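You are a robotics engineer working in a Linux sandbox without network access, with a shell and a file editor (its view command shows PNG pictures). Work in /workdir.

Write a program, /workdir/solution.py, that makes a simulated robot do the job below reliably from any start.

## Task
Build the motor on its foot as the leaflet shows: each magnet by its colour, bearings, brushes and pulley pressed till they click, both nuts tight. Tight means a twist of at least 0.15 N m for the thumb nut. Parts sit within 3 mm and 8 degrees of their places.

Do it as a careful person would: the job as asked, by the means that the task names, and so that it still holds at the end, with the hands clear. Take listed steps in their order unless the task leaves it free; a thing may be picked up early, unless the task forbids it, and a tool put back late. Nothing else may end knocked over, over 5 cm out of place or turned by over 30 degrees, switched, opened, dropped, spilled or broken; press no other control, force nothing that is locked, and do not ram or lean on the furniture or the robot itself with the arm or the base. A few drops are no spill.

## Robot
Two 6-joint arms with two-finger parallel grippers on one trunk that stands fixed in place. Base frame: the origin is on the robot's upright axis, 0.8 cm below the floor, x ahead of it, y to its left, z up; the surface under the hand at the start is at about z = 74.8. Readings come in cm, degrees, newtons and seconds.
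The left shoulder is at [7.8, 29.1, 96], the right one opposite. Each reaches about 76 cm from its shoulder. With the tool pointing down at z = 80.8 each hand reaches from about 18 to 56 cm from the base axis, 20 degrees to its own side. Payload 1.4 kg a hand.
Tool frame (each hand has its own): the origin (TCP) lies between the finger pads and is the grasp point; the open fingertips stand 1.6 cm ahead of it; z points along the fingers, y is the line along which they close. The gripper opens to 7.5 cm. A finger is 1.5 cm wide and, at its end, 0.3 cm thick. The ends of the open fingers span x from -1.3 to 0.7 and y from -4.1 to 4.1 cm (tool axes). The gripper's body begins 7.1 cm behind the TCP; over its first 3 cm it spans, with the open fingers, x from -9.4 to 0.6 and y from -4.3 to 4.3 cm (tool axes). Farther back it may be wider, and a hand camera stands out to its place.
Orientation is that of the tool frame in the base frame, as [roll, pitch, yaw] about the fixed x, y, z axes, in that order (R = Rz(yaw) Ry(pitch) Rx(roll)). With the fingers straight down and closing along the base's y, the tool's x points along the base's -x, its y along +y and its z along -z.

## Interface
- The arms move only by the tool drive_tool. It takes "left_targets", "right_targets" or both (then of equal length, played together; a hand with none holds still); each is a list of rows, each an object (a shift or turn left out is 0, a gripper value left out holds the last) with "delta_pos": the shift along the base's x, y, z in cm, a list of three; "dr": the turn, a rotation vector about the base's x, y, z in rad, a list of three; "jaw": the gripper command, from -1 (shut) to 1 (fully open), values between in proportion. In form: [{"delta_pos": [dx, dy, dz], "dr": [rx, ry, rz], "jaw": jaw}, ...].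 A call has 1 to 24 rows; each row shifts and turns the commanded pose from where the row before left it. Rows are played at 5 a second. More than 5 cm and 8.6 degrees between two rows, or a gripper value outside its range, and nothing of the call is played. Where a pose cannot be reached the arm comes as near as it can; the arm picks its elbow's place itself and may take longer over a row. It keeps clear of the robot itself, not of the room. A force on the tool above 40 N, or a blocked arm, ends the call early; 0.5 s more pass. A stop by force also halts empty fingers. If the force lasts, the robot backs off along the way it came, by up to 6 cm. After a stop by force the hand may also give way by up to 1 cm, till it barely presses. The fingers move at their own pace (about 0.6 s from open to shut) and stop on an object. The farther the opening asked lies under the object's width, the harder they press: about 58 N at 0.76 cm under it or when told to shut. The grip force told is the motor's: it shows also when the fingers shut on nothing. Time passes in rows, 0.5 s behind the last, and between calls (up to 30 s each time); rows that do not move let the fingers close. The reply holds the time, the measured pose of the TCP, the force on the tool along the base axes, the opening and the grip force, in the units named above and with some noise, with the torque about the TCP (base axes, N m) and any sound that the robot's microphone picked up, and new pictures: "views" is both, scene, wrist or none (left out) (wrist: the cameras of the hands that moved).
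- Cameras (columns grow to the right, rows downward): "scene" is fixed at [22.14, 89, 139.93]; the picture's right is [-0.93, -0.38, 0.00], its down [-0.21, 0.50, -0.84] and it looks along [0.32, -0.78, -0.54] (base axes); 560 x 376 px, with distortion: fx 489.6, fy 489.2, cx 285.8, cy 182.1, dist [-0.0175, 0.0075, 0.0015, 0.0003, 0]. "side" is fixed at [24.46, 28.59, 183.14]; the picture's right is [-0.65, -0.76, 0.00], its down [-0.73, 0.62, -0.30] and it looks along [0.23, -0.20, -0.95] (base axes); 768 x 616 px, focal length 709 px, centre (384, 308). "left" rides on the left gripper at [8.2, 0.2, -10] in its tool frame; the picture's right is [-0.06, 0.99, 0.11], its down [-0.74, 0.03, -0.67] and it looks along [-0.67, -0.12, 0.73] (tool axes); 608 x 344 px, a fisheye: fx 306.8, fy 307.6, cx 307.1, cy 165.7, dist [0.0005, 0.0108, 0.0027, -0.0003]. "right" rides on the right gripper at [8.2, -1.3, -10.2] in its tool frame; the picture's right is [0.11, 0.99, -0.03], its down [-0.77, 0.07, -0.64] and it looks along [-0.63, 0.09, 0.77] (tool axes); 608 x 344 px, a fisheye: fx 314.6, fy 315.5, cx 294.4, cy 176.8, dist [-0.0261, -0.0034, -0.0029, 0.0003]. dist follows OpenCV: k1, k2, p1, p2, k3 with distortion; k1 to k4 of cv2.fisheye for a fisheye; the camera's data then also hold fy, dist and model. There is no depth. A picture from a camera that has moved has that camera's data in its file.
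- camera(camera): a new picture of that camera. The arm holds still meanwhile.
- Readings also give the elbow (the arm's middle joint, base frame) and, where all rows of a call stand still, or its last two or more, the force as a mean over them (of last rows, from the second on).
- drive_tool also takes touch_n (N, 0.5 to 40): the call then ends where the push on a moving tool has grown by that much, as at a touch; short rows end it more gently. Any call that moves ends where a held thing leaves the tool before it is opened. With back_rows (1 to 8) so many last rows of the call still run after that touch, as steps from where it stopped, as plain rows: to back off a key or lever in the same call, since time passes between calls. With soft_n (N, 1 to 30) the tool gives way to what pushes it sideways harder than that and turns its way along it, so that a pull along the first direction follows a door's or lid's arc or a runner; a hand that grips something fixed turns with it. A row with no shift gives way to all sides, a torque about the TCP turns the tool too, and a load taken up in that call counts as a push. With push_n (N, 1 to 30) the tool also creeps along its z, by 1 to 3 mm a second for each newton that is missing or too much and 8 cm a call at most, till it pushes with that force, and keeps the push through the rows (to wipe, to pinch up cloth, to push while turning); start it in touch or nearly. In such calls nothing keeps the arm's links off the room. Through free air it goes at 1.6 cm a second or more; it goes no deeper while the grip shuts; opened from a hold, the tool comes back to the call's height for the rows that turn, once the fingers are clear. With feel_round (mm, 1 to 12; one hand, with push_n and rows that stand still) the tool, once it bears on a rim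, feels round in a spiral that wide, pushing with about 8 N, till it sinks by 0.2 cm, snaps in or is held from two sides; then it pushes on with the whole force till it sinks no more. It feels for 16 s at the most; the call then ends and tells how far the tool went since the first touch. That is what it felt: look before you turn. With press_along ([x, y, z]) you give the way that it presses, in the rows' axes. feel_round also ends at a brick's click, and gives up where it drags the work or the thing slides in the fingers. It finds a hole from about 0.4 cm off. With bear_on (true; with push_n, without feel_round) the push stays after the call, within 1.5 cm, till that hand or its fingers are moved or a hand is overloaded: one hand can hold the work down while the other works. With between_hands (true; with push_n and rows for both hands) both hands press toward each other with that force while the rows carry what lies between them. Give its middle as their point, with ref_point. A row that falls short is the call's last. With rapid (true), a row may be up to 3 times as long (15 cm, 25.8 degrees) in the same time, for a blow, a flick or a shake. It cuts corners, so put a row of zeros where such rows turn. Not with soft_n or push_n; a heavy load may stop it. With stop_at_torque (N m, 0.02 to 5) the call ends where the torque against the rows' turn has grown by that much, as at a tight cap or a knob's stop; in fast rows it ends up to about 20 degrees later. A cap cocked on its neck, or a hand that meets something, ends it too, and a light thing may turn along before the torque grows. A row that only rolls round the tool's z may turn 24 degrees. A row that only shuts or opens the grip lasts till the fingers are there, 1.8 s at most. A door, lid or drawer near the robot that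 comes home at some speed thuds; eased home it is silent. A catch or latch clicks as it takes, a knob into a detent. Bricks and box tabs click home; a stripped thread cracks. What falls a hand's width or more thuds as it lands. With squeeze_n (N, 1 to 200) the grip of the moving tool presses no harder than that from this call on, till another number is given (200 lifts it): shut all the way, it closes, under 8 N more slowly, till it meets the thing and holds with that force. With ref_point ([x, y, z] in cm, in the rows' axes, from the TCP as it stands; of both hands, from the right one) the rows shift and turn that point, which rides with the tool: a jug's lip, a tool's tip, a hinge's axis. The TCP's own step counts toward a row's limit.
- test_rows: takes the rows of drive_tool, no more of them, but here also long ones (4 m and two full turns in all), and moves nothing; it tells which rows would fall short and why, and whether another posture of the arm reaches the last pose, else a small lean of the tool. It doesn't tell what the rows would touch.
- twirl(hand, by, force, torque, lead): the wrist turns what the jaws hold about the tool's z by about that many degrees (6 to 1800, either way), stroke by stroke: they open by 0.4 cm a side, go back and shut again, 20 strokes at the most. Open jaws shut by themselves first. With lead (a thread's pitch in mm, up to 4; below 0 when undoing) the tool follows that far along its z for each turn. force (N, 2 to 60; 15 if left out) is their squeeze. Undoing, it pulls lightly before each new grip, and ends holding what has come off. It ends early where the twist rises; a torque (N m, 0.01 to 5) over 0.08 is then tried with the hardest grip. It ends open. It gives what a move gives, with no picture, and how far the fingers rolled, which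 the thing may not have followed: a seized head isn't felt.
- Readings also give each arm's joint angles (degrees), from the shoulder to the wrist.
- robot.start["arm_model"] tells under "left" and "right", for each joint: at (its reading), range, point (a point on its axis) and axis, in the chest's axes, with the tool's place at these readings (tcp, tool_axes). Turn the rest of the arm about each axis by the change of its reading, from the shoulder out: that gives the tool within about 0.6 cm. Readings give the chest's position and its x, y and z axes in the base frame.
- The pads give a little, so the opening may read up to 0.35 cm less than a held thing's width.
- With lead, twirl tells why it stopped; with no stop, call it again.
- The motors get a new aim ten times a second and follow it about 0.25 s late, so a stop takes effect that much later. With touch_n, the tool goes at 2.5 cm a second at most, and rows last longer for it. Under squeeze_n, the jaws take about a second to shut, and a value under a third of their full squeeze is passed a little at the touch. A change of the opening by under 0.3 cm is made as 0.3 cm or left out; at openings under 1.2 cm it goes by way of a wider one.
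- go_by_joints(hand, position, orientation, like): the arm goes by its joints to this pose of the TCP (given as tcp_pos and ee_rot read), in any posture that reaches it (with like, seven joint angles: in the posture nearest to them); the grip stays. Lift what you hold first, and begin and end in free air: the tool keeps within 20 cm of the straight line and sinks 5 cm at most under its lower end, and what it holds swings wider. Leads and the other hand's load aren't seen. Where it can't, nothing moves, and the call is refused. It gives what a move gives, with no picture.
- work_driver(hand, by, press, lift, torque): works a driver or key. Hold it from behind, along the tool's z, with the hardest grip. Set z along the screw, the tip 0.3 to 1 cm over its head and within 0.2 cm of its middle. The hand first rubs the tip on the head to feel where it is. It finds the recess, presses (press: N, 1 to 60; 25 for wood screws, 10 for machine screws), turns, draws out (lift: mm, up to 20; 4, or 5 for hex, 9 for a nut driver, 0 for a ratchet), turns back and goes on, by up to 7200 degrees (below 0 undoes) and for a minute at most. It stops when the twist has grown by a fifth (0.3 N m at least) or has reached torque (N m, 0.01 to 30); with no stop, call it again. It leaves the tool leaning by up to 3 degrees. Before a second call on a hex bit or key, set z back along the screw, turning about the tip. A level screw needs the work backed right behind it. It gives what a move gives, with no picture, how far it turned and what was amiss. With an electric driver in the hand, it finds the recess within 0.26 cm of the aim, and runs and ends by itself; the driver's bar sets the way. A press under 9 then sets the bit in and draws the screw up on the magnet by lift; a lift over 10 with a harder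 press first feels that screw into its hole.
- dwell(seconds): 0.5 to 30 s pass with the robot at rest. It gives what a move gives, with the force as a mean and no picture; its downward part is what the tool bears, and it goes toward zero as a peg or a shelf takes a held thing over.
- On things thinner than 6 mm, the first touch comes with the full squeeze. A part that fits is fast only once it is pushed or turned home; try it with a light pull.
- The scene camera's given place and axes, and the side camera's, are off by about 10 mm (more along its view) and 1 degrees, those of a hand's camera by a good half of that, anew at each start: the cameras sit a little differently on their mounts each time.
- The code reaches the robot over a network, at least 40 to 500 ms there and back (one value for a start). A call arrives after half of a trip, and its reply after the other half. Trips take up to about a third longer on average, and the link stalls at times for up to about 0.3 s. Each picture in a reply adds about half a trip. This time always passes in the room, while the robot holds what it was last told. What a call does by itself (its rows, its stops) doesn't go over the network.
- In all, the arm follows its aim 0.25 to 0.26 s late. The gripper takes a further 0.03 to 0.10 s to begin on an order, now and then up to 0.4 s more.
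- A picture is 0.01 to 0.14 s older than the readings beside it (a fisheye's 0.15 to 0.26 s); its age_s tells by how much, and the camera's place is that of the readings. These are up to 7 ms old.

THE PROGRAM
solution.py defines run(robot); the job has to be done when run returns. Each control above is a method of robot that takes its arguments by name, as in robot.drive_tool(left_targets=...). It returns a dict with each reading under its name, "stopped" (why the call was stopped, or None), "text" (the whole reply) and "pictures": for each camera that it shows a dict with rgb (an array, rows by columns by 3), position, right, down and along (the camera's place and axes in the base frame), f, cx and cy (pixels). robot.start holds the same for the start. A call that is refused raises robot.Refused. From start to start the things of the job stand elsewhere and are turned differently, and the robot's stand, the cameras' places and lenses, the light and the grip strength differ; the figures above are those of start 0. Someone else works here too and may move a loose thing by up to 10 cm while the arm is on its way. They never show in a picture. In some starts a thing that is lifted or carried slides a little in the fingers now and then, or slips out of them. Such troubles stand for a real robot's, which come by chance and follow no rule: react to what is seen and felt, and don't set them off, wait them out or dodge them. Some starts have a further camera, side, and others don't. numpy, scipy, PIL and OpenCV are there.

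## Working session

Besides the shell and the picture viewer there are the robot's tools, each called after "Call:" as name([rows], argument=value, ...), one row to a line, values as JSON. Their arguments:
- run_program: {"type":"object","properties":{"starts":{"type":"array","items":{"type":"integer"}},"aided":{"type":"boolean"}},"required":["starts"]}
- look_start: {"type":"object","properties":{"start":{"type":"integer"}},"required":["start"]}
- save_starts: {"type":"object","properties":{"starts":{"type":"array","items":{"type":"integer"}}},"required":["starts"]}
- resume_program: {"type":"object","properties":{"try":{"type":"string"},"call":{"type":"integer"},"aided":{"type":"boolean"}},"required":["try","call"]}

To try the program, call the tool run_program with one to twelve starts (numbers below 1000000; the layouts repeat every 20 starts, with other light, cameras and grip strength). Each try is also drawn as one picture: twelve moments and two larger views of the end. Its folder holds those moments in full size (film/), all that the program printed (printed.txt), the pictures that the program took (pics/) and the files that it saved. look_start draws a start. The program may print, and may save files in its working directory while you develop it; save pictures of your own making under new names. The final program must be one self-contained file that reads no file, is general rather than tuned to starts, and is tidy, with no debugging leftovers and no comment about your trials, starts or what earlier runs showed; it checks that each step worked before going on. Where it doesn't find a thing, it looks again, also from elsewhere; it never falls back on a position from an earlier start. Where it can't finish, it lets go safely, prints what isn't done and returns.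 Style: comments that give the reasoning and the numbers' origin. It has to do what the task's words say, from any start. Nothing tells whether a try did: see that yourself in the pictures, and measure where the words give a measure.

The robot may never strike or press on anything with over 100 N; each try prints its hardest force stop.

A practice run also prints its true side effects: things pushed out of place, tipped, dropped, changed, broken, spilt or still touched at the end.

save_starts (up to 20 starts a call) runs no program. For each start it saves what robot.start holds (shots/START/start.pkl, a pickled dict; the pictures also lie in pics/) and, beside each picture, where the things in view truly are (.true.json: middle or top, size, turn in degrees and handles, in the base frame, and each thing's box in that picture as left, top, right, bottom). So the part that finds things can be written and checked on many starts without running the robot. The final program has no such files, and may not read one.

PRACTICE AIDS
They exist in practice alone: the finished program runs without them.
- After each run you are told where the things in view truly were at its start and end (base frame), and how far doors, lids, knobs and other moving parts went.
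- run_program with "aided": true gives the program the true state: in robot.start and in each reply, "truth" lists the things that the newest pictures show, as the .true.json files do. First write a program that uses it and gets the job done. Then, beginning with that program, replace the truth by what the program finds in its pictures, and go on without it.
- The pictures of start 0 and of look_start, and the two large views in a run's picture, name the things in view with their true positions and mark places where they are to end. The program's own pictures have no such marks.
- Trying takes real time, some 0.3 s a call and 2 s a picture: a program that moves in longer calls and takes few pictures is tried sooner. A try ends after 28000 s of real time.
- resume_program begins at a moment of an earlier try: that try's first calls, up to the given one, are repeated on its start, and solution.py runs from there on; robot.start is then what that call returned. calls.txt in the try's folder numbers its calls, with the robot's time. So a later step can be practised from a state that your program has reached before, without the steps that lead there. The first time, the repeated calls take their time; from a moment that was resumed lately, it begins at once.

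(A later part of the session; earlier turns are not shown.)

```bash
cd /workdir && cmp solution.py /tmp/final_v1.py && echo same && wc -l solution.py && ls runs | tail -12 && wc -l src/*.py
```

```text
same
3149 solution.py
037_start80
037_start81
038_start82
038_start83
038_start87
038_start89
038_start90
038_start92
038_start93
038_start97
038_start98
038_start99
   168 src/a_geom.py
    57 src/b_view.py
   230 src/c_arm.py
   248 src/d_shapes.py
   271 src/e_table.py
   186 src/f_fit.py
   144 src/g_room.py
   255 src/h_grasp.py
   280 src/i_find.py
    66 src/i_watch.py
   568 src/j_hands.py
   251 src/k_fitter.py
   101 src/l_drag.py
   383 src/m_job.py
  3208 total
```

View /workdir/runs/038_start97/film.png

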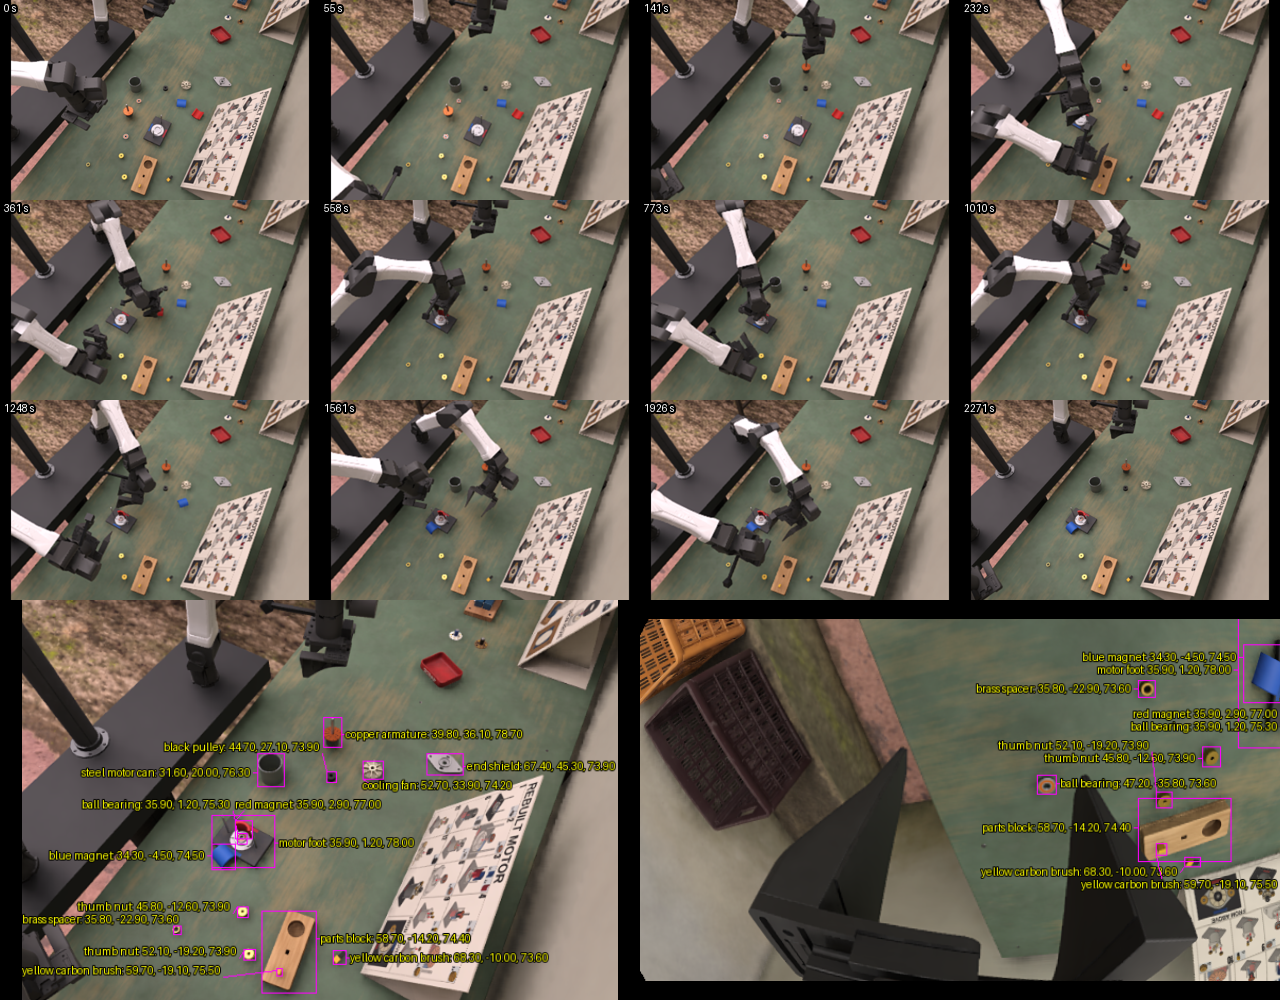

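View /workdir/runs/038_start82/film.png

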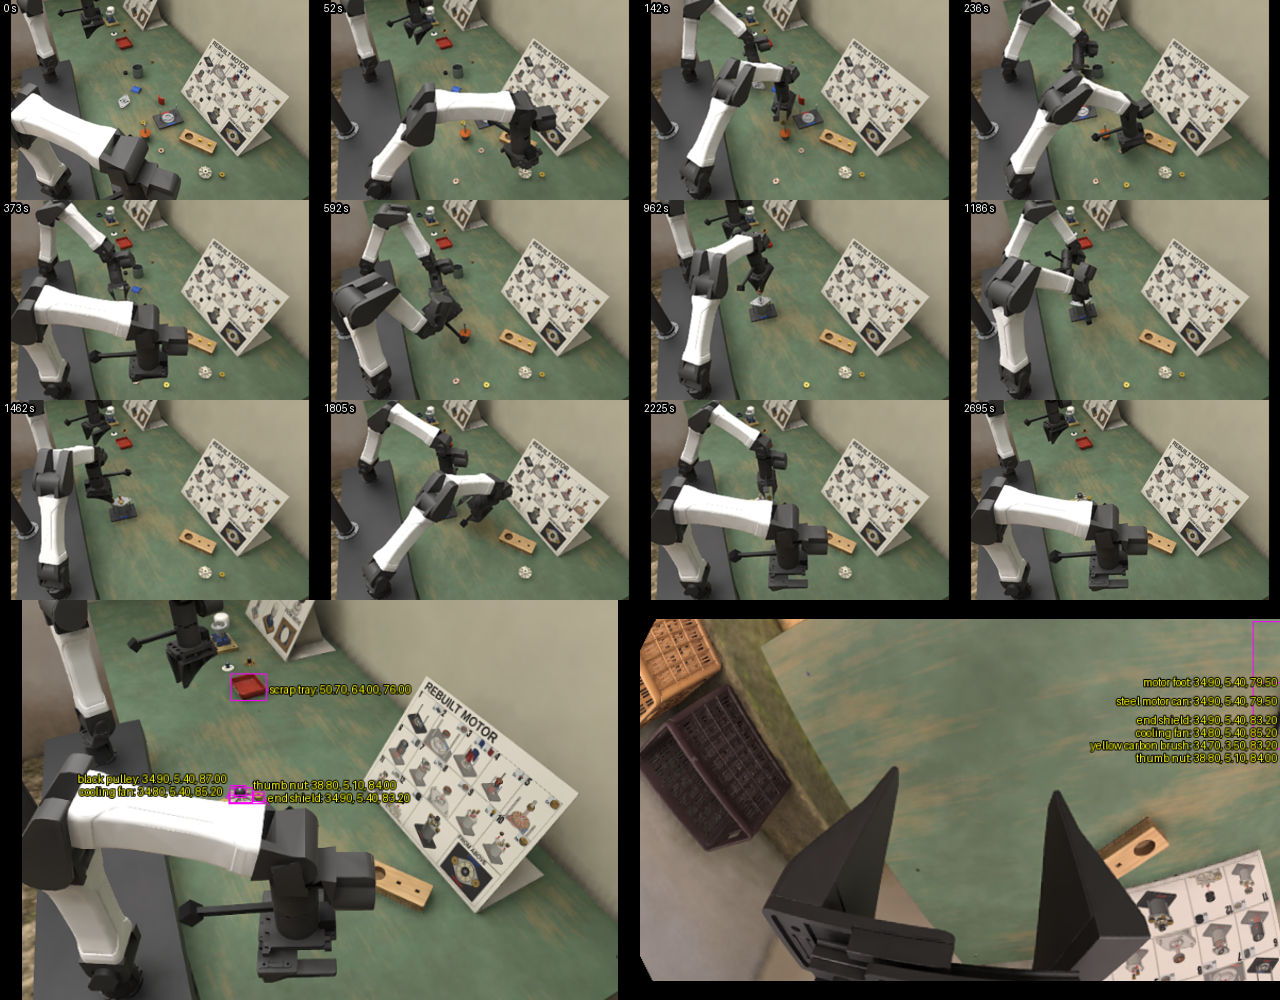

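```bash
cd /workdir && for s in 82 83 87 89 90 92 93 97 98 99; do echo "== $s"; cat runs/038_start$s/printed.txt | cut -c1-160 | head -24; done; ls runs/038_start82
```

```text
== 82
Trouble: the blue magnet didn't stay where it was set down.
The motor is built.
== 83
Trouble: the brush isn't where it was.
Trouble: the blue magnet didn't stay where it was set down.
The motor is built.
== 87
Trouble: the red magnet slipped out.
Trouble: the red magnet slipped out.
Trouble: the blue magnet slipped out.
Trouble: the blue magnet slipped out.
The motor is built.
== 89
Trouble: the arms are in each other's way.
The motor is built.
== 90
Trouble: the arms are in each other's way.
The motor is built.
== 92
Trouble: the red magnet can't be set down as it is held.
The motor is built.
== 93
Trouble: the red magnet can't be set down as it is held.
Trouble: the brush can't be brought into a good grasp.
The motor is built.
== 97
Trouble: the red magnet isn't where it was.
Trouble: the blue magnet slipped out.
Trouble: the blue magnet slipped out.
Trouble: no hand can get at the blue magnet.
Trouble: no hand can get at the blue magnet.
Trouble: no hand can get at the blue magnet.
Trouble: no hand can get at the blue magnet.
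Trouble: no hand can get at the blue magnet.
Trouble: no hand can get at the blue magnet.
Trouble: no hand can get at the blue magnet.
Trouble: no hand can get at the blue magnet.
Trouble: no hand can get at the blue magnet.
Trouble: no hand can get at the blue magnet.
Not done: the blue magnet; the armature; the spacer; the can; the shield; the upper bearing; the first brush; the second brush; the first nut; the second nut; t
== 98
Trouble: the arms are in each other's way.
Trouble: the arms are in each other's way.
Trouble: the arms are in each other's way.
Trouble: there is no room to look at the motor.
Trouble: the arms are in each other's way.
Trouble: there is no room to look at the motor.
Trouble: there is no room to look at the motor.
Trouble: the spacer isn't where it was.
The motor is built.
== 99
Trouble: the bearing isn't where it was.
Trouble: the red magnet didn't stay where it was set down.
The motor is built.
calls.txt
film
film.png
pics
printed.txt
solution.py
```

```bash
cd /workdir && cat src/c_arm.py src/g_room.py
```

```text
# ---------------------------------------------------------------- arms

# These four describe this type of arm, as measured from commands against readings and from readings against pictures.
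# Degrees that a joint stays behind its command for friction, unloaded and for each N m it bears, and half its gear play.
FRICTION = np.array([[0.4, 0.55, 0.58, 0.75, 0.75, 0.85], [0, 0.11, 0.06, 0.28, 0, 0]])
PLAY = np.array([0.17, 0.08, 0.05, 0.1, 0.13, 0.16])
# N m that a motor gives for each degree between command and reading.
STIFFNESS = np.radians([80.0, 80.0, 80.0, 10.0, 10.0, 10.0])
# Degrees that the two bending wrist joints sag, unread, under the level hand's weight.
SAG = (0.8, 0.35)

OPEN = 7.5                             # the gripper's full opening
# The middle of the fingers' ends, and their corner on the camera's side, in tool axes.
TIP, CORNER = np.array([[0.03, 0.0, 1.6], [0.63, 0.0, 1.6]])
# Postures with the tool down: at work in front of the robot, and out of the way, high on the arm's own side.
WORKING, HOME = np.array([[20.0, 35, 100, 45, 90, 0], [-20.0, 8, 98, 74, 90, 0]])


class Failure(Exception):
    """A step didn't work; the caller looks again and tries anew."""


class Arm:
    """Drives an arm by its joints. q is what the motors read, command what they are told, angles() where the links truly are."""

    def __init__(self, robot, side):
        self.robot, self.side = robot, side
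        self.kin = Kinematics(robot.start, side)
        picture = robot.start["pictures"][side]
        self.lens = Lens(picture)
        self.read(robot.start)
        self.stated_mount = inverse(self.reading) @ stated_pose(picture)
        self.mount = self.stated_mount
        # Between readings and true angles lie the calibrated offsets, what the last picture showed beyond them, and the play.
        self.offset, self.residue, self.slack = np.zeros(6), np.zeros(6), np.zeros(6)
        self.command, self.friction = self.q.copy(), FRICTION
        self.lag_doubt = np.diag(np.r_[0.3 * FRICTION.ravel(), np.zeros(7)] ** 2)
        self.push, self.push_point = np.zeros(3), TIP
        self.other = self.held = self.hold = self.grasp = None     # hold is the held body's pose in tool axes
        self.clicks = 0

    def read(self, reply):
        side = self.side
        turn = Rotation.from_euler("xyz", reply[side + "_ee_rot"], degrees=True).as_matrix()
        self.reading = pose(turn, reply[side + "_tcp_pos"])
        self.q = self.kin.refine(np.array(reply[side + "_joint angles"])[list(self.kin.JOINTS)], self.reading)
        self.width = reply[side + "_grip_width"]
        self.force = np.array(reply.get(side + "_mean force", reply[side + "_contact_force"]))
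        self.torque = np.array(reply[side + "_wrist_torque"])
        self.reply = reply

    def bend(self, q):
        """What the true joint angles have beyond the motors' readings q."""
        pitch, swing = math.radians(180 - q[1] - q[2] - q[3]), math.radians(90 - q[4])
        return self.offset + [0, 0, 0, SAG[0] * math.sin(pitch), SAG[1] * math.sin(swing) * math.cos(pitch), 0]

    def angles(self):
        return self.q + self.bend(self.q) - self.slack + self.residue

    def tool(self):
        return self.kin.forward(self.angles())

    def loads(self, q):
        """A row of ones, and one of the N m that the arm's own weight puts on each joint."""
        # Held level, the upper arm, the forearm (with its 13 degree crank) and the hand make 7.7, 4.8 and 1.3 N m.
        moments = np.sin(np.radians([q[1], q[1] + q[2] - 13, 180 - q[1] - q[2] - q[3]])) * [7.7, 4.8, 1.3]
        return np.abs([np.ones(6), [0, moments.sum(), moments[1:].sum(), moments[2], 0, 0]])

    def band(self, q):
        return (self.friction * self.loads(q)).sum(0)

    def strain(self, q, force):
        """How far the commands must lie beyond the joints for the hand to exert a force at its push point."""
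        return self.kin.jacobian(q, apply(self.kin.forward(q), self.push_point))[3:].T @ force / 100 / STIFFNESS

    def play(self, commands, jaw=None, push=None, **options):
        """Plays joint commands as rows, while the hand's force goes over to push. Returns why it stopped early, or None."""
        push = self.push if push is None else np.array(push, float)
        for first in range(0, len(commands), 24):                  # a call takes 24 rows
            part = np.array([self.command, *commands[first:first + 24]])
            strains = [self.strain(q, force) for q, force in zip(part, np.linspace(self.push, push, len(part)))]
            twists = [difference(b, a) for a, b in itertools.pairwise(self.kin.forward(part + strains))]
            rows = [{"delta_pos": twist[3:].tolist(), "dr": twist[:3].tolist()} for twist in twists]
            if jaw is not None:
                rows[0]["jaw"] = float(np.clip(2 * jaw / OPEN - 1, -1, 1))
            before = self.q
            self.read(self.robot.drive_tool(**{self.side + "_targets": rows}, **options))
            self.clicks += str(self.reply.get("heard")).count("snap") - str(self.reply.get("heard")).count("pop")
            stopped = self.reply["stopped"] or ("out of reach" if "out of reach" in self.reply["text"] else None)
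            # Each link trails its motor, by up to the play, on the side from which the motor last came.
            came_from = before - self.slack
            for command in () if stopped else part[1:]:
                came_from = np.where(np.abs(command - part[-1]) > 2 * self.band(self.q) + 0.6, command, came_from)
            self.slack = np.clip(self.q - came_from, -PLAY, PLAY)
            self.command, self.push = part[-1], push
            # After a stop the robot goes on from where both hands are; short of reach, from where this one has got to.
            for arm in (self, self.other)[:bool(stopped) + bool(self.reply["stopped"])]:
                arm.read(self.reply)
                arm.command, arm.push = arm.q.copy(), np.zeros(3)
            if self.held and self.width < self.grasp.width - 0.6:  # the pads' give explains 0.35 at most
                raise Failure(f"the {self.held.kind} slipped out")
            if "the other arm" in self.reply["text"]:
                raise Failure("the arms are in each other's way")
            if stopped:
                return stopped
        return None

    def steps(self, corners, step):
        """Joint commands along a polyline from the present command, at most `step` cm of tool travel apart."""
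        out, last = [], self.command
        for corner in corners:
            twists = np.array([self.kin.jacobian(q) @ np.radians(corner - last) for q in np.linspace(last, corner, 5)])
            turn, shift = np.linalg.norm(twists.reshape(-1, 2, 3), axis=2).max(0)
            # A row may hold 5 cm and 0.15 rad, so a radian counts for 36 cm with a little to spare.
            count = int(max(shift, 36 * turn, 0.5 * np.abs(corner - last).max()) / step) + 1
            out += [last + (corner - last) * (i + 1) / count for i in range(count)]
            last = corner
        return out

    def follow(self, corners, step=3.0, free=True, **options):
        """Goes through sets of true joint angles; each command leads its joint by the friction band and the play."""
        start, motor, slack, way, lead = self.q, self.q, self.slack, np.zeros(6), []
        for corner in corners:
            goal = corner - self.bend(corner) - self.residue
            moves = np.abs(goal + slack - motor) > 0.1
            turned = np.where(moves, np.sign(goal + slack - motor), way)
            if (turned != way).any():
                lead.append(motor + turned * self.band(motor))
            way, slack = turned, np.where(moves, turned * PLAY, slack)
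            motor = np.where(moves, goal + slack, motor)
            lead.append(motor + way * self.band(motor))
        commands = [self.command] + self.steps(lead, step)
        # The last step is eased out, so that no joint overshoots.
        ending = [commands[-1] + (commands[-2] - commands[-1]) * share for share in (0.35, 0.08, 0)]
        stopped = self.play(commands[1:-1] + ending, **options)
        if free and not stopped:
            self.learn_lag(np.where(np.abs(self.q - start) > 0.15, way, 0))
        return stopped

    def learn_lag(self, way):
        """A joint that has just moved rests one band behind its command.

        A Kalman filter shares out what differs among the friction, the commanded pose's slow drift and the load's weight.
        """
        offsets = np.c_[np.degrees(np.linalg.inv(self.kin.jacobian(self.q))), self.strain(self.q, UP)]
        H = np.hstack([*map(np.diag, way * self.loads(self.q)), offsets])[way != 0]
        error = (self.command - self.q - way * self.band(self.q))[way != 0]
        # In free air no joint rests far outside its band; if one seems to, the commanded pose isn't what it is taken for.
        astray = max((np.abs(self.command - self.q) - self.band(self.q)).max() - 1.0, 0)
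        P = self.lag_doubt + np.diag(np.repeat([0, 1e-4 + 0.01 * astray, 0.012 + 0.5 * astray, 0], [12, 3, 3, 1]) ** 2)
        # Where a joint comes to rest scatters by a quarter of a degree; large errors count less, as they may come from a touch.
        gain = P @ H.T @ np.linalg.inv(H @ P @ H.T + np.diag(0.25 ** 2 + 0.3 * error ** 2))
        step, self.lag_doubt = gain @ error, P - gain @ H @ P
        self.friction = self.friction + step[:12].reshape(2, 6)
        self.command, self.push = self.command - offsets @ step[12:], self.push + step[18] * UP

    def expect_weight(self, doubt):
        self.lag_doubt[18], self.lag_doubt[:, 18], self.lag_doubt[18, 18] = 0, 0, doubt ** 2

    def line(self, *poses):
        """Joint angles along the straight ways from the tool's pose through the given ones."""
        way = []
        for a, b in itertools.pairwise((self.tool(), *poses)):
            twist = difference(b, a)
            count = int(max(np.linalg.norm(twist[3:]) / 2.0, np.linalg.norm(twist[:3]) / 0.1)) + 1
            way += [moved(a, twist * (i + 1) / count) for i in range(count)]
        corners, margins = self.kin.solve(way)
        if margins.min() < 1:
            raise Failure("a straight move leaves the arm's reach")
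        return list(corners)

    def grip(self, opening=None):
        """Sets the opening, and takes off whatever force the hand exerts, by 5 N a row at most."""
        self.expect_weight(0)
        self.play(self.steps([self.q], 2.0) + [self.q] * (int(np.linalg.norm(self.push) / 5) + 2), jaw=opening, push=np.zeros(3))

    def wiggle(self, reach=0.15):
        """Rubs the held part over a square that reaches so many cm each way.

        The last joint, the stiffest at the fingers, shakes it along their closing line while the wrist draws it across.
        """
        J, band = self.kin.jacobian(self.q)[3:] * math.radians(1), self.band(self.q)
        across = np.r_[0, 0, 0, np.linalg.lstsq(J[:, 3:5], np.cross(UP, self.reading[:3, 1]) * reach, rcond=None)[0], 0]
        drift = np.outer(np.interp(range(1, 24), [0, 6, 17, 23], [0, 1, -1, 0]), across)
        shake = np.outer(np.resize([1, 0, -1, 0], 23), np.eye(6)[5] * (band[5] + reach / np.linalg.norm(J[:, 5])))
        self.play([*self.command + shake + drift + np.sign(np.gradient(drift, axis=0)) * band, self.command])

    def nudge(self, change):
        """Turns motors by fractions of a degree: their commands creep up to where the friction lets go."""
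        goal, way = self.q + change, np.sign(change)
        for lead in np.arange(-0.3, 1.2, 0.13):
            if not way.any():
                break
            self.play(self.steps([goal + way * (self.band(goal) + lead)], 4.0))
            way = np.where((goal - self.q) * way > 0.09, way, 0)

    def sinking(self, point):
        """How a point of the tool moves for each degree by which the shoulder alone lowers the arm."""
        return self.kin.jacobian(self.angles(), apply(self.tool(), point))[3:, 1] * math.radians(1)

    def trim(self, T, point=TIP, across=0.12, along=0.12, tilt=2.5, tries=3):
        """Brings a point of the tool to where pose T has it, by as few joints as will do.

        The tolerances are in cm across and along the way on which the shoulder lowers it, and in degrees.
        """
        way, weight = unit(self.sinking(point)), np.eye(6) / math.radians(tilt)
        weight[3:, 3:] = np.eye(3) / across + np.outer(way, way) * (1 / along - 1 / across)
        for _ in range(tries):
            here = self.tool() @ pose(None, point)
            error = weight @ difference(T @ pose(None, point), here)
            J = weight @ self.kin.jacobian(self.angles(), here[:3, 3]) * math.radians(1)
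            best, change = error @ error - 0.5, np.zeros(6)
            for used in map(np.array, list(itertools.product((0, 1), repeat=6))[1:]):
                x = np.linalg.lstsq(J * used, error, rcond=None)[0] * used
                # A joint that breaks loose jumps by some 0.15 degrees at least, and lands within about 0.1.
                x = np.sign(x) * np.maximum(np.abs(x), 0.15)
                cost = ((J @ x - error) ** 2).sum() + ((J * used * 0.1) ** 2).sum()
                if cost < best:
                    best, change = cost, x
            if not change.any():
                break
            self.nudge(np.where(change != 0, change + np.sign(change) * PLAY - self.slack, 0))

    def believe(self, T):
        """Takes T, which a picture showed, for the tool's true pose."""
        self.residue = self.residue + self.kin.solve(T)[0] - self.angles()
        if self.held:
            self.held.T = T @ self.hold


# ---------------------------------------------------------------- keeping clear

def finger_balls():
    """Balls (x, y, z, radius) that fill one finger, its pad at y = 0."""
    balls = []
    for z, radius in ((1.42, 0.18), (1.0, 0.2), (0.5, 0.24), (-0.1, 0.3), (-0.8, 0.37),
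                      (-1.6, 0.5), (-2.6, 0.7), (-4.2, 1.0), (-5.7, 1.25), (-7.0, 1.2)):
        back = np.interp(z, (-3.7, -3.4, -2.2, 1.6), (-9.4, -7.4, -3.8, -0.57))
        count = int((0.66 - back - 2 * radius) / (1.7 * radius)) + 2
        balls += [[x, radius, z, radius] for x in np.linspace(back + radius, 0.66 - radius, count)]
    return np.array(balls)


def string_of_balls(a, b, radius):
    count = int(np.linalg.norm(np.subtract(b, a)) / (1.5 * radius)) + 2
    return np.c_[np.linspace(a, b, count), np.full(count, radius)]


FINGER_BALLS = finger_balls()
PALM_BALLS = np.vstack([string_of_balls([x, -3.3, -8.0], [x, 3.3, -8.0], 1.25) for x in np.linspace(-8.3, -0.5, 5)]
                       + [string_of_balls([-4.4, 0, -11], [-4.4, 0, -17], 3.7)])
LEVERS = np.array([0.8, 0.8, 0.6, 0.35, 0.3, 0.2])                    # cm that a degree of each joint moves the hand
SHELF = np.array([[-30.0, -43.0, 60.0], [18.0, 43.0, 90.0]])         # the robot's own stand, in front of its trunk


def placed(T, balls):
    centres = balls[..., :3] @ np.swapaxes(T[..., :3, :3], -1, -2) + T[..., None, :3, 3]
    return np.concatenate([centres, np.broadcast_to(balls[..., 3:], centres.shape[:-1] + (1,))], -1)


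def hand_balls(arm):
    camera = apply(arm.mount, [0, 0, -1.3])
    bracket = string_of_balls([0, 0, -12.5], camera, 1.0)
    return np.vstack([FINGER_BALLS, FINGER_BALLS * [1, -1, 1, 1], PALM_BALLS, bracket, [*camera, 1.8]])


def body_balls(body):
    """Points on a body's hull, about a centimetre apart, as balls without size."""
    corners = body.shape.corners
    corners = corners[np.unique((corners / 0.9).round(), axis=0, return_index=True)[1]]
    return body.world(corners) @ np.eye(3, 4)


def arm_balls(arm, q, width, loaded=True):
    """Balls that cover the hand, what it holds, the wrist and the forearm (some 8 cm thick), for one or many postures."""
    kin, links, hand = arm.kin, arm.kin.links(q), hand_balls(arm)
    if loaded and arm.held:
        hand = np.vstack([hand, body_balls(arm.held.at(arm.hold))])
    slide = np.zeros_like(hand)
    slide[:2 * len(FINGER_BALLS), 1] = np.repeat([0.5, -0.5], len(FINGER_BALLS))
    hand = hand + np.multiply.outer(width, slide)
    return np.concatenate([placed(links[5] @ kin.tool0, hand),
                           placed(links[3], string_of_balls(kin.points[3], kin.points[4] + [2.5, 0, 0], 3.8)),
                           placed(links[2], string_of_balls(kin.points[2] + [2, 0, 4], kin.points[3], 4.2))], -2)


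class Room:
    """All that the arms have to keep clear of."""
    ARM_GAP = 3.0                      # nearer than this, the robot refuses to bring its arms together

    def __init__(self, table):
        self.table, self.bodies = table, []
        self.accounted = np.zeros(MAP_SIZE[::-1], bool)
        self.open = np.full(MAP_SIZE[::-1], 50, np.float32)     # cm to the nearest unknown thing, for each map cell

    def map_unknown(self):
        """Where no picture shows bare table and no known body hides it, something unknown may stand."""
        unseen = self.table.weight == 0
        cells = self.table.points(np.stack(np.meshgrid(*map(np.arange, MAP_SIZE)), -1))
        for body in self.bodies:
            self.accounted |= body.distance(cells + 0.5 * UP) < 1.5
        unseen &= ~self.accounted & ((cells[..., 0] > 40) | (np.abs(cells[..., 1]) > 58))
        unseen = cv2.morphologyEx(unseen.astype(np.uint8), cv2.MORPH_OPEN, disc(2 * GRID))
        outside, inside = (cv2.distanceTransform(mask, cv2.DIST_L2, 5) for mask in (1 - unseen, unseen))
        self.open = (outside - inside) / GRID + 0.5

    def without(self, *bodies):
        return [body for body in self.bodies if body not in bodies]

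    def gaps(self, balls, skip=()):
        """How far each ball is from the table, the robot's stand, the unknown things and the bodies."""
        points, radii = balls[..., :3].reshape(-1, 3), balls[..., 3].ravel()
        height = points[:, 2] - self.table.z
        # Unknown things count as 25 cm high. Ahead of the robot stands the leaflet, which leans back by some 40 degrees.
        base = points[:, :2] - np.outer(0.5 * height * np.clip((60 - np.abs(points[:, 1])) / 5, 0, 1), [1, 0])
        unknown = np.maximum(sample(self.open, (base - MAP_LOW) * GRID) + 0.15 * height, height - 25)
        shelf = np.linalg.norm(points - np.clip(points, *SHELF), axis=1)
        gaps = np.minimum(np.minimum(height, shelf), unknown) - radii
        for body in self.without(*skip):
            offset = points - body.middle()
            near = np.flatnonzero(np.einsum("ij,ij->i", offset, offset) < (body.shape.radius * body.scale + radii + 2.5) ** 2)
            if len(near):
                gaps[near] = np.minimum(gaps[near], body.distance(points[near], 6) - radii[near])
        return gaps.reshape(balls.shape[:-1])

    def arm_gaps(self, arm, balls):
        other = arm_balls(arm.other, arm.other.angles(), arm.other.width)
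        other = other[(other[:, 3] > 1.5) | (np.arange(len(other)) % 4 == 0)]
        nearest = (cdist(balls[..., :3].reshape(-1, 3), other[:, :3]) - other[:, 3]).min(1)
        return nearest.reshape(balls.shape[:-1]) - balls[..., 3] - self.ARM_GAP

    def route(self, arm, goal, width):
        """Corners of a short way through free air to the joint angles goal, or None."""
        start, skip = arm.angles(), (arm.held,)
        width = max(width, arm.width)

        def gaps(balls):
            return np.minimum(self.gaps(balls, skip), self.arm_gaps(arm, balls) + 1.5)

        ends = arm_balls(arm, np.array([start, goal]), width)
        end_gaps = gaps(ends).min(1, keepdims=True)

        def clear(a, b):
            travel = np.linalg.norm(np.diff(arm_balls(arm, np.linspace(a, b, 4), width), axis=0), axis=-1).sum(0).max()
            path = np.linspace(a, b, int(travel / 1.5) + 2)
            for part in (path[2::5], path):
                balls = arm_balls(arm, part, width)
                # 2 cm of room cover the arm's lag; near its ends a way only has to be gaining room.
                need = (end_gaps - 0.3 + 0.05 * np.linalg.norm(balls[:, None] - ends, axis=-1)).min(1)
                if len(part) and (gaps(balls) < np.minimum(need, 2.0)).any():
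                    return False
            return True

        if clear(start, goal):
            return [goal]
        rng = np.random.default_rng(0)

        def stations(q):
            """Postures within straight reach of q: raised, drawn back, or part of the way home."""
            T = arm.kin.forward(q)
            lifted, margins = arm.kin.solve([shifted(T, way * far) for way in (UP, -T[:3, 2]) for far in (3, 6, 10, 15)])
            found = [*lifted[margins > 3], *(q - [0, back, 0, 0, 0, 0] for back in (4, 9, 15, 24))]
            found += [q + (HOME - q) * rng.uniform(0, 1, 6) * [rng.uniform(), 1, 1, 1, 1, 1] for _ in range(14)]
            return [q] + [s for s in found if clear(q, s)]

        def length(*corners):
            return np.linalg.norm(np.diff(corners, axis=0) * LEVERS, axis=1).sum()

        for a, b in sorted(itertools.product(stations(start), stations(goal)), key=lambda pair: length(start, *pair, goal))[1:]:
            if clear(a, b):
                return [q for q in (a, b) if q is not start and q is not goal] + [goal]
        return None
```

```bash
cd /workdir && cat src/h_grasp.py
```

```text
# ---------------------------------------------------------------- choosing grasps

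def compass(*degrees):
    return np.array([about(UP, turn)[:, 0] for turn in degrees])


ANY, ACROSS = compass(*range(0, 360, 3)), compass(*range(75, 106, 5), *range(255, 286, 5))
# Two opposite places on a part that the pads can press, in the part's axes: x and y of the point midway between them,
# the directions in which the fingers may close, the width, and between which heights the fingertips may end.
# A pinch with a skew only serves to bring a part nearer: the pads close up to that many degrees off, and turn it straight.
Pinch = namedtuple("Pinch", "middle ways width low high skew", defaults=[0])
MAGNET_PINCHES = [Pinch((0, 1.35), compass(0, 180), 4.32, 2.6, 3.9), Pinch((0, 2.26), np.array([UP, -UP]), 4.4, 2.2, 2.2)]
PINCHES = {
    "foot": [Pinch((0, 0), ACROSS, 3.54, 1.63, 1.63), *(Pinch((x, 0), ANY, 0.48, 5.0, 6.0, 1) for x in (STUD, -STUD))],
    "bearing": [Pinch((0, 0), ANY, 2.38, 0.41, 0.41), Pinch((0, 0), ANY, 2.38, 0.5, 0.5, 1)],
    "red magnet": MAGNET_PINCHES,
    "blue magnet": MAGNET_PINCHES,
    "armature": [Pinch((0, 0), ANY, 0.78, 7.0, 8.5)],
    "spacer": [Pinch((0, 0), ANY, 1.58, 0.2, 0.2)],
    "can": [Pinch((0, 0), ANY, 5.78, 3.8, 4.5)],
    "shield": [Pinch((0, 0), ACROSS, 5.8, 0.2, 0.2), Pinch((0, 0), ANY, 2.86, 0.93, 0.93, 1)],
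    "brush": [Pinch((0, 0), compass(0, 180), 1.18, 2.0, 2.3), Pinch((0, 0), compass(90, 270), 0.8, 2.0, 2.3),
              Pinch((0, 0), np.array([UP, -UP]), 2.95, 1.47, 1.47, 12), Pinch((0, 0), compass(0, 180), 1.18, 1.6, 2.3, 40)],
    "nut": [Pinch((0, 0), ANY, 2.16, 0.4, 0.4)],
    "fan": [Pinch((0, 0), compass(*range(0, 360, 45)), 5.0, 0.6, 0.6)],
    "pulley": [Pinch((0, 0), ANY, 2.4, 0.1, 0.1)],
}
WEIGHTS = {"can": 2.0, "armature": 2.4, "shield": 0.8, "red magnet": 0.6, "blue magnet": 0.6}     # N, from volume and material
TWO_ENDED = ("bearing", "spacer", "can", "pulley", "red magnet", "blue magnet")
Grasp = namedtuple("Grasp", "arm body hold width opening way")
TIP_GAP = 0.12                         # fingertips stay this far above what a part lies on


def upright(body):
    return abs(body.T[2, 2]) > 0.7


def spun(T, count=36):
    return np.array([T @ pose(about(UP, 360 * k / count)) for k in range(count)])


def either_end(body):
    return body.kind in TWO_ENDED and not body.tried


def reversed_pose(body, T):
    """The pose in which a part whose ends are alike fills the same place, end for end."""
    return T @ pose(about([0, 1, 0], 180), [0, 0, 2 * body.shape.middle[2] * body.scale])


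def is_round(body):
    return body.kind in ("bearing", "armature", "spacer", "can", "nut", "pulley")


def grounded(body, floor):
    return shifted(body.T, (floor - body.corners()[:, 2].min()) * UP)


def resting(body, floor):
    """The pose into which a body that was let go a little askew settles on a level floor."""
    up = body.T[2, :3]
    flat = np.sign(up) * (np.abs(up) == np.abs(up).max())
    if not upright(body) and is_round(body):
        flat = up * [1, 1, body.kind == "armature"]
    turn = Rotation.align_vectors([UP], [body.T[:3, :3] @ flat])[0].as_matrix()
    return grounded(body.at(pose(turn, body.middle()) @ shifted(body.T, -body.middle())), floor)


def lean(T):
    """Degrees by which a tool is tilted about its closing line; above 0 the camera's side is the lower one."""
    return np.degrees(np.arctan2(-T[..., 2, 0], -T[..., 2, 2]))


def downward(tips, headings, leans=0.0):
    """Tool poses with the fingertips at given points; at heading 0 the camera is on the robot's side of the fingers."""
    angles = np.c_[headings, -np.broadcast_to(leans, len(headings))]
    T = np.tile(np.eye(4), (len(headings), 1, 1))
    T[:, :3, :3] = Rotation.from_euler("ZY", angles, degrees=True).as_matrix() * [-1, 1, -1]
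    T[:, :3, 3] = tips - T[:, :3, :3] @ TIP
    return T


def trial_grasps(body, rng, count):
    """Tool poses that pinch the body with a level closing line; for each, a row of its pinch's width, skew and way."""
    poses, rows, axis, floor = [np.zeros((0, 4, 4))], [np.zeros((0, 5))], body.T[:3, 2], body.corners()[:, 2].min()
    for pinch in PINCHES[body.kind]:
        ways = pinch.ways[np.abs(pinch.ways @ body.T[2, :3]) < 0.2]
        if not len(ways):
            continue
        ways = ways[rng.integers(len(ways), size=count)]
        # What stands may stand in a slot, and mustn't be turned.
        skews = rng.uniform(-1, 1, count) * pinch.skew * (not upright(body))
        y = Rotation.from_rotvec(np.outer(skews, UP), degrees=True).apply(ways @ body.T[:3, :3].T)
        level = unit(np.cross(UP, y))
        tilt = np.radians(rng.uniform(-50, 65, (count, 1)))        # any farther, the gripper's body or the camera meets the table
        z = np.cos(tilt) * np.cross(level, y) - np.sin(tilt) * level
        R = np.stack([np.cross(y, z), y, z], -1)
        heights = rng.uniform(pinch.low, pinch.high, count)
        other_end = rng.random(count) < (axis[2] < 0 if upright(body) else 0.5 * (body.kind in TWO_ENDED))
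        heights = np.where(other_end, body.shape.box[1, 2] - heights, heights)
        deepest = body.world(np.c_[np.tile(pinch.middle, (count, 1)), heights])
        if not upright(body):
            deepest[:, 2] = np.maximum(deepest[:, 2] - 1.0, floor + TIP_GAP) + (pinch.skew > 0) * rng.uniform(0, 0.3, count)
        # A tilted finger reaches deepest with a corner.
        corner = np.clip(tilt / math.radians(30), -1, 1)
        origin = deepest - (R @ (TIP + corner * [0.6, 0, 0])[..., None])[..., 0]
        origin[:, 2:] += 0.6 * (1 - np.abs(corner)) * np.abs(np.sin(tilt))
        if not (upright(body) or pinch.skew or body.kind.endswith("magnet")):
            # Once the part is stood up, neither corner may reach below that height.
            ends = body.local(origin[:, None] + (TIP + np.outer([-0.6, 0.6], [1, 0, 0])) @ R.transpose(0, 2, 1))[..., 2]
            origin += np.outer(heights - np.where(other_end, ends.max(1), ends.min(1)), axis * body.scale)
        T = np.tile(np.eye(4), (count, 1, 1))
        T[:, :3, :3], T[:, :3, 3] = R, origin
        poses.append(T)
        rows.append(np.c_[np.tile([pinch.width * body.scale, pinch.skew], (count, 1)), ways])
    return np.vstack(poses), np.vstack(rows)


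def reach_cost(room, arm, poses, rise=0.0):
    """A quick rating of tool poses: by the joints' limits, there and rise cm higher, and the hand's height over the table."""
    hand = hand_balls(arm)
    hand = hand[(hand[:, 0] < -8) | (hand[:, 0] > 7) | (hand[:, 2] > 1.2)]
    heights = poses[:, 2, :3] @ hand[:, :3].T + poses[:, 2, 3:] - hand[:, 3] - needed_room(hand)
    costs, left = np.full(len(poses), np.inf), np.flatnonzero(heights.min(1) > room.table.z)
    margins = arm.kin.solve([poses[left], shifted(poses[left], (rise + 4) * UP)])[1].min(0)
    costs[left] = np.where(margins > 5, 8 / np.maximum(margins, 5), np.inf)
    return costs


def needed_room(hand):
    """The camera steers the fingertips; farther back the hand's doubtful tilt, some 2 degrees, needs room."""
    return 0.045 * np.linalg.norm((hand[:, :3] - TIP)[:, ::2], axis=1)


def arm_room(arm, count):
    need = needed_room(hand_balls(arm))
    return np.r_[need, np.full(count - len(need), 1.5)]


def swollen(arm, balls):
    return balls + np.outer(arm_room(arm, balls.shape[-2]), [0, 0, 0, 1])


def crowding(room, arm, poses, openings, body, at):
    """How cramped the hand is at tool poses and just above them, with the body at another pose: infinite if it touches."""
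    costs, openings, left = np.zeros(len(poses)), np.broadcast_to(openings, len(poses)), np.arange(len(poses))
    for rise in (0, 1.2, 3):
        balls = arm_balls(arm, arm.kin.solve(shifted(poses[left], rise * UP))[0], openings[left], loaded=False)
        need = arm_room(arm, balls.shape[1])
        spare = room.gaps(balls, (body,)) - need
        if at is not None:
            spare = np.minimum(spare, body.at(at).distance(balls[..., :3]) - balls[..., 3] - need)
        costs[left] += np.where(spare.min(1) < 0, np.inf, np.sqrt(np.exp(-np.abs(spare) / (0.15 + need)).sum(1)) / 4)
        left = left[np.isfinite(costs[left])]
        if not len(left):
            break
    return costs


def rating(room, arm, poses, opening, body, rise=0.0):
    """The cost of tool poses by reach and by crowding, where the hand may touch one body."""
    costs = reach_cost(room, arm, poses, rise)
    left = np.flatnonzero(np.isfinite(costs))
    if len(left):
        costs[left] += crowding(room, arm, poses[left], opening, body, None)
    return costs


def any_lean(arm, tools):
    return (lean(tools) / 70) ** 2


def needed_lean(arm, tools):
    """Leaning far, a hand sees little of what is under it; but a part that was taken lying can't be held otherwise."""
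    return np.minimum((lean(tools) / 24) ** 2, 2.3 + (lean(tools) / 50) ** 2)


def little_lean(arm, tools):
    return ((lean(tools) - 5) / 12) ** 2


class Transfer:
    """The easiest way to bring a body into one of the goal poses, with changes of grasp at stops on the table.

    Grasps and resting poses form a graph. Its edges are first rated by reach alone; only those on the best way so far
    are tested against the room, till a way is left that has passed.
    """
    HOP = 2.0                          # the cost of taking a part once more, against that of a cramped pose

    def __init__(self, room, arms, body, goals, stops, liking, rise, rng):
        self.room, self.body, self.grasps = room, body, []
        self.poses = np.array([body.T, *stops, *goals])
        self.final = np.arange(len(self.poses)) > len(stops)
        costs = []
        for arm in arms:
            holds, rows = self.holds(arm, goals[0], rng)
            widths, rough, ways = rows[:, 0], rows[:, 1] > 0, rows[:, 2:]
            skew = np.linalg.norm(np.cross(holds[:, 1, :3], ways), axis=1)
            spare = np.minimum(rng.choice([0.6, 1.0, 1.8, 1.8], len(holds)), OPEN - widths)
            self.grasps += [Grasp(arm, body, *row) for row in zip(holds, widths, widths + spare + 3 * skew, ways)]
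            tools = self.poses[:, None] @ np.linalg.inv(holds)
            costs.append([reach_cost(room, arm, T, rise * final) + (liking if final else any_lean)(arm, T) + 0.4 / spare
                          + np.where(rough, np.inf if final and rise else 0.5 + 3 * skew, 0)
                          for T, final in zip(tools, self.final)])
        self.costs = np.hstack(costs) + 0.8                        # a usual cost of crowding, till the test tells better
        self.tested = ~np.isfinite(self.costs)
        for _ in range(150):
            way = self.best_way()
            untested = [(p, g) for p, g in way if not self.tested[p, g]]
            if not untested:
                break
            self.test(*untested[0])
        if not way or untested:
            raise Failure(f"no grasp is found for the {body.kind}")
        self.grasp, self.direct, self.goal = self.grasps[way[0][1]], len(way) == 2, self.poses[way[-1][0]]
        # Where the first grasp may end, and what it costs from there on.
        ends = np.isfinite(self.onward) & (self.final == self.direct) & (np.arange(len(self.poses)) > 0)
        self.ends, self.end_costs = self.poses[ends], self.onward[ends]

    def holds(self, arm, goal, rng):
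        """Poses of the body in tool axes: some that suit it as it lies, and some that suit it at the goal."""
        body = self.body
        poses, rows = trial_grasps(body, rng, 3000)
        reached = np.flatnonzero(np.isfinite(reach_cost(self.room, arm, poses)))
        chosen = rng.permutation(reached)[:200 + 100 * len(PINCHES[body.kind])]
        if not upright(body):
            chosen = np.r_[chosen, rng.permutation(len(poses))[:400]]
        late_poses, late_rows = trial_grasps(body.at(goal), rng, 150)
        holds = np.vstack([np.linalg.inv(poses[chosen]) @ body.T, np.linalg.inv(late_poses) @ goal])
        return holds, np.vstack([rows[chosen], late_rows])

    def best_way(self):
        """Pairs of pose and grasp, from where the body lies to a goal."""
        self.onward = np.where(self.final, 0.0, np.inf)
        for _ in range(4):
            self.carrying = (self.costs[1:] + self.onward[1:, None]).min(0)
            self.onward = np.where(self.final, 0.0, (self.costs + self.carrying).min(1) + self.HOP)
        way, p = [], 0
        while np.isfinite(self.onward[0]) and not self.final[p]:
            g = (self.costs[p] + self.carrying).argmin()
            way.append((p, g))
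            p = (self.costs[1:, g] + self.onward[1:]).argmin() + 1
            way.append((p, g))
        return way

    def test(self, p, g):
        """Tests one grasp at a pose, and with it the arm's other grasps there."""
        arm = self.grasps[g].arm
        which = [i for i in np.flatnonzero(~self.tested[p]) if self.grasps[i].arm is arm]
        tools = self.poses[p] @ np.linalg.inv([self.grasps[i].hold for i in which])
        openings = np.array([self.grasps[i].opening for i in which])
        self.costs[p, which] += crowding(self.room, arm, tools, openings, self.body, self.poses[p]) - (0.8 if p == 0 else 1.6)
        self.tested[p, which] = True
```

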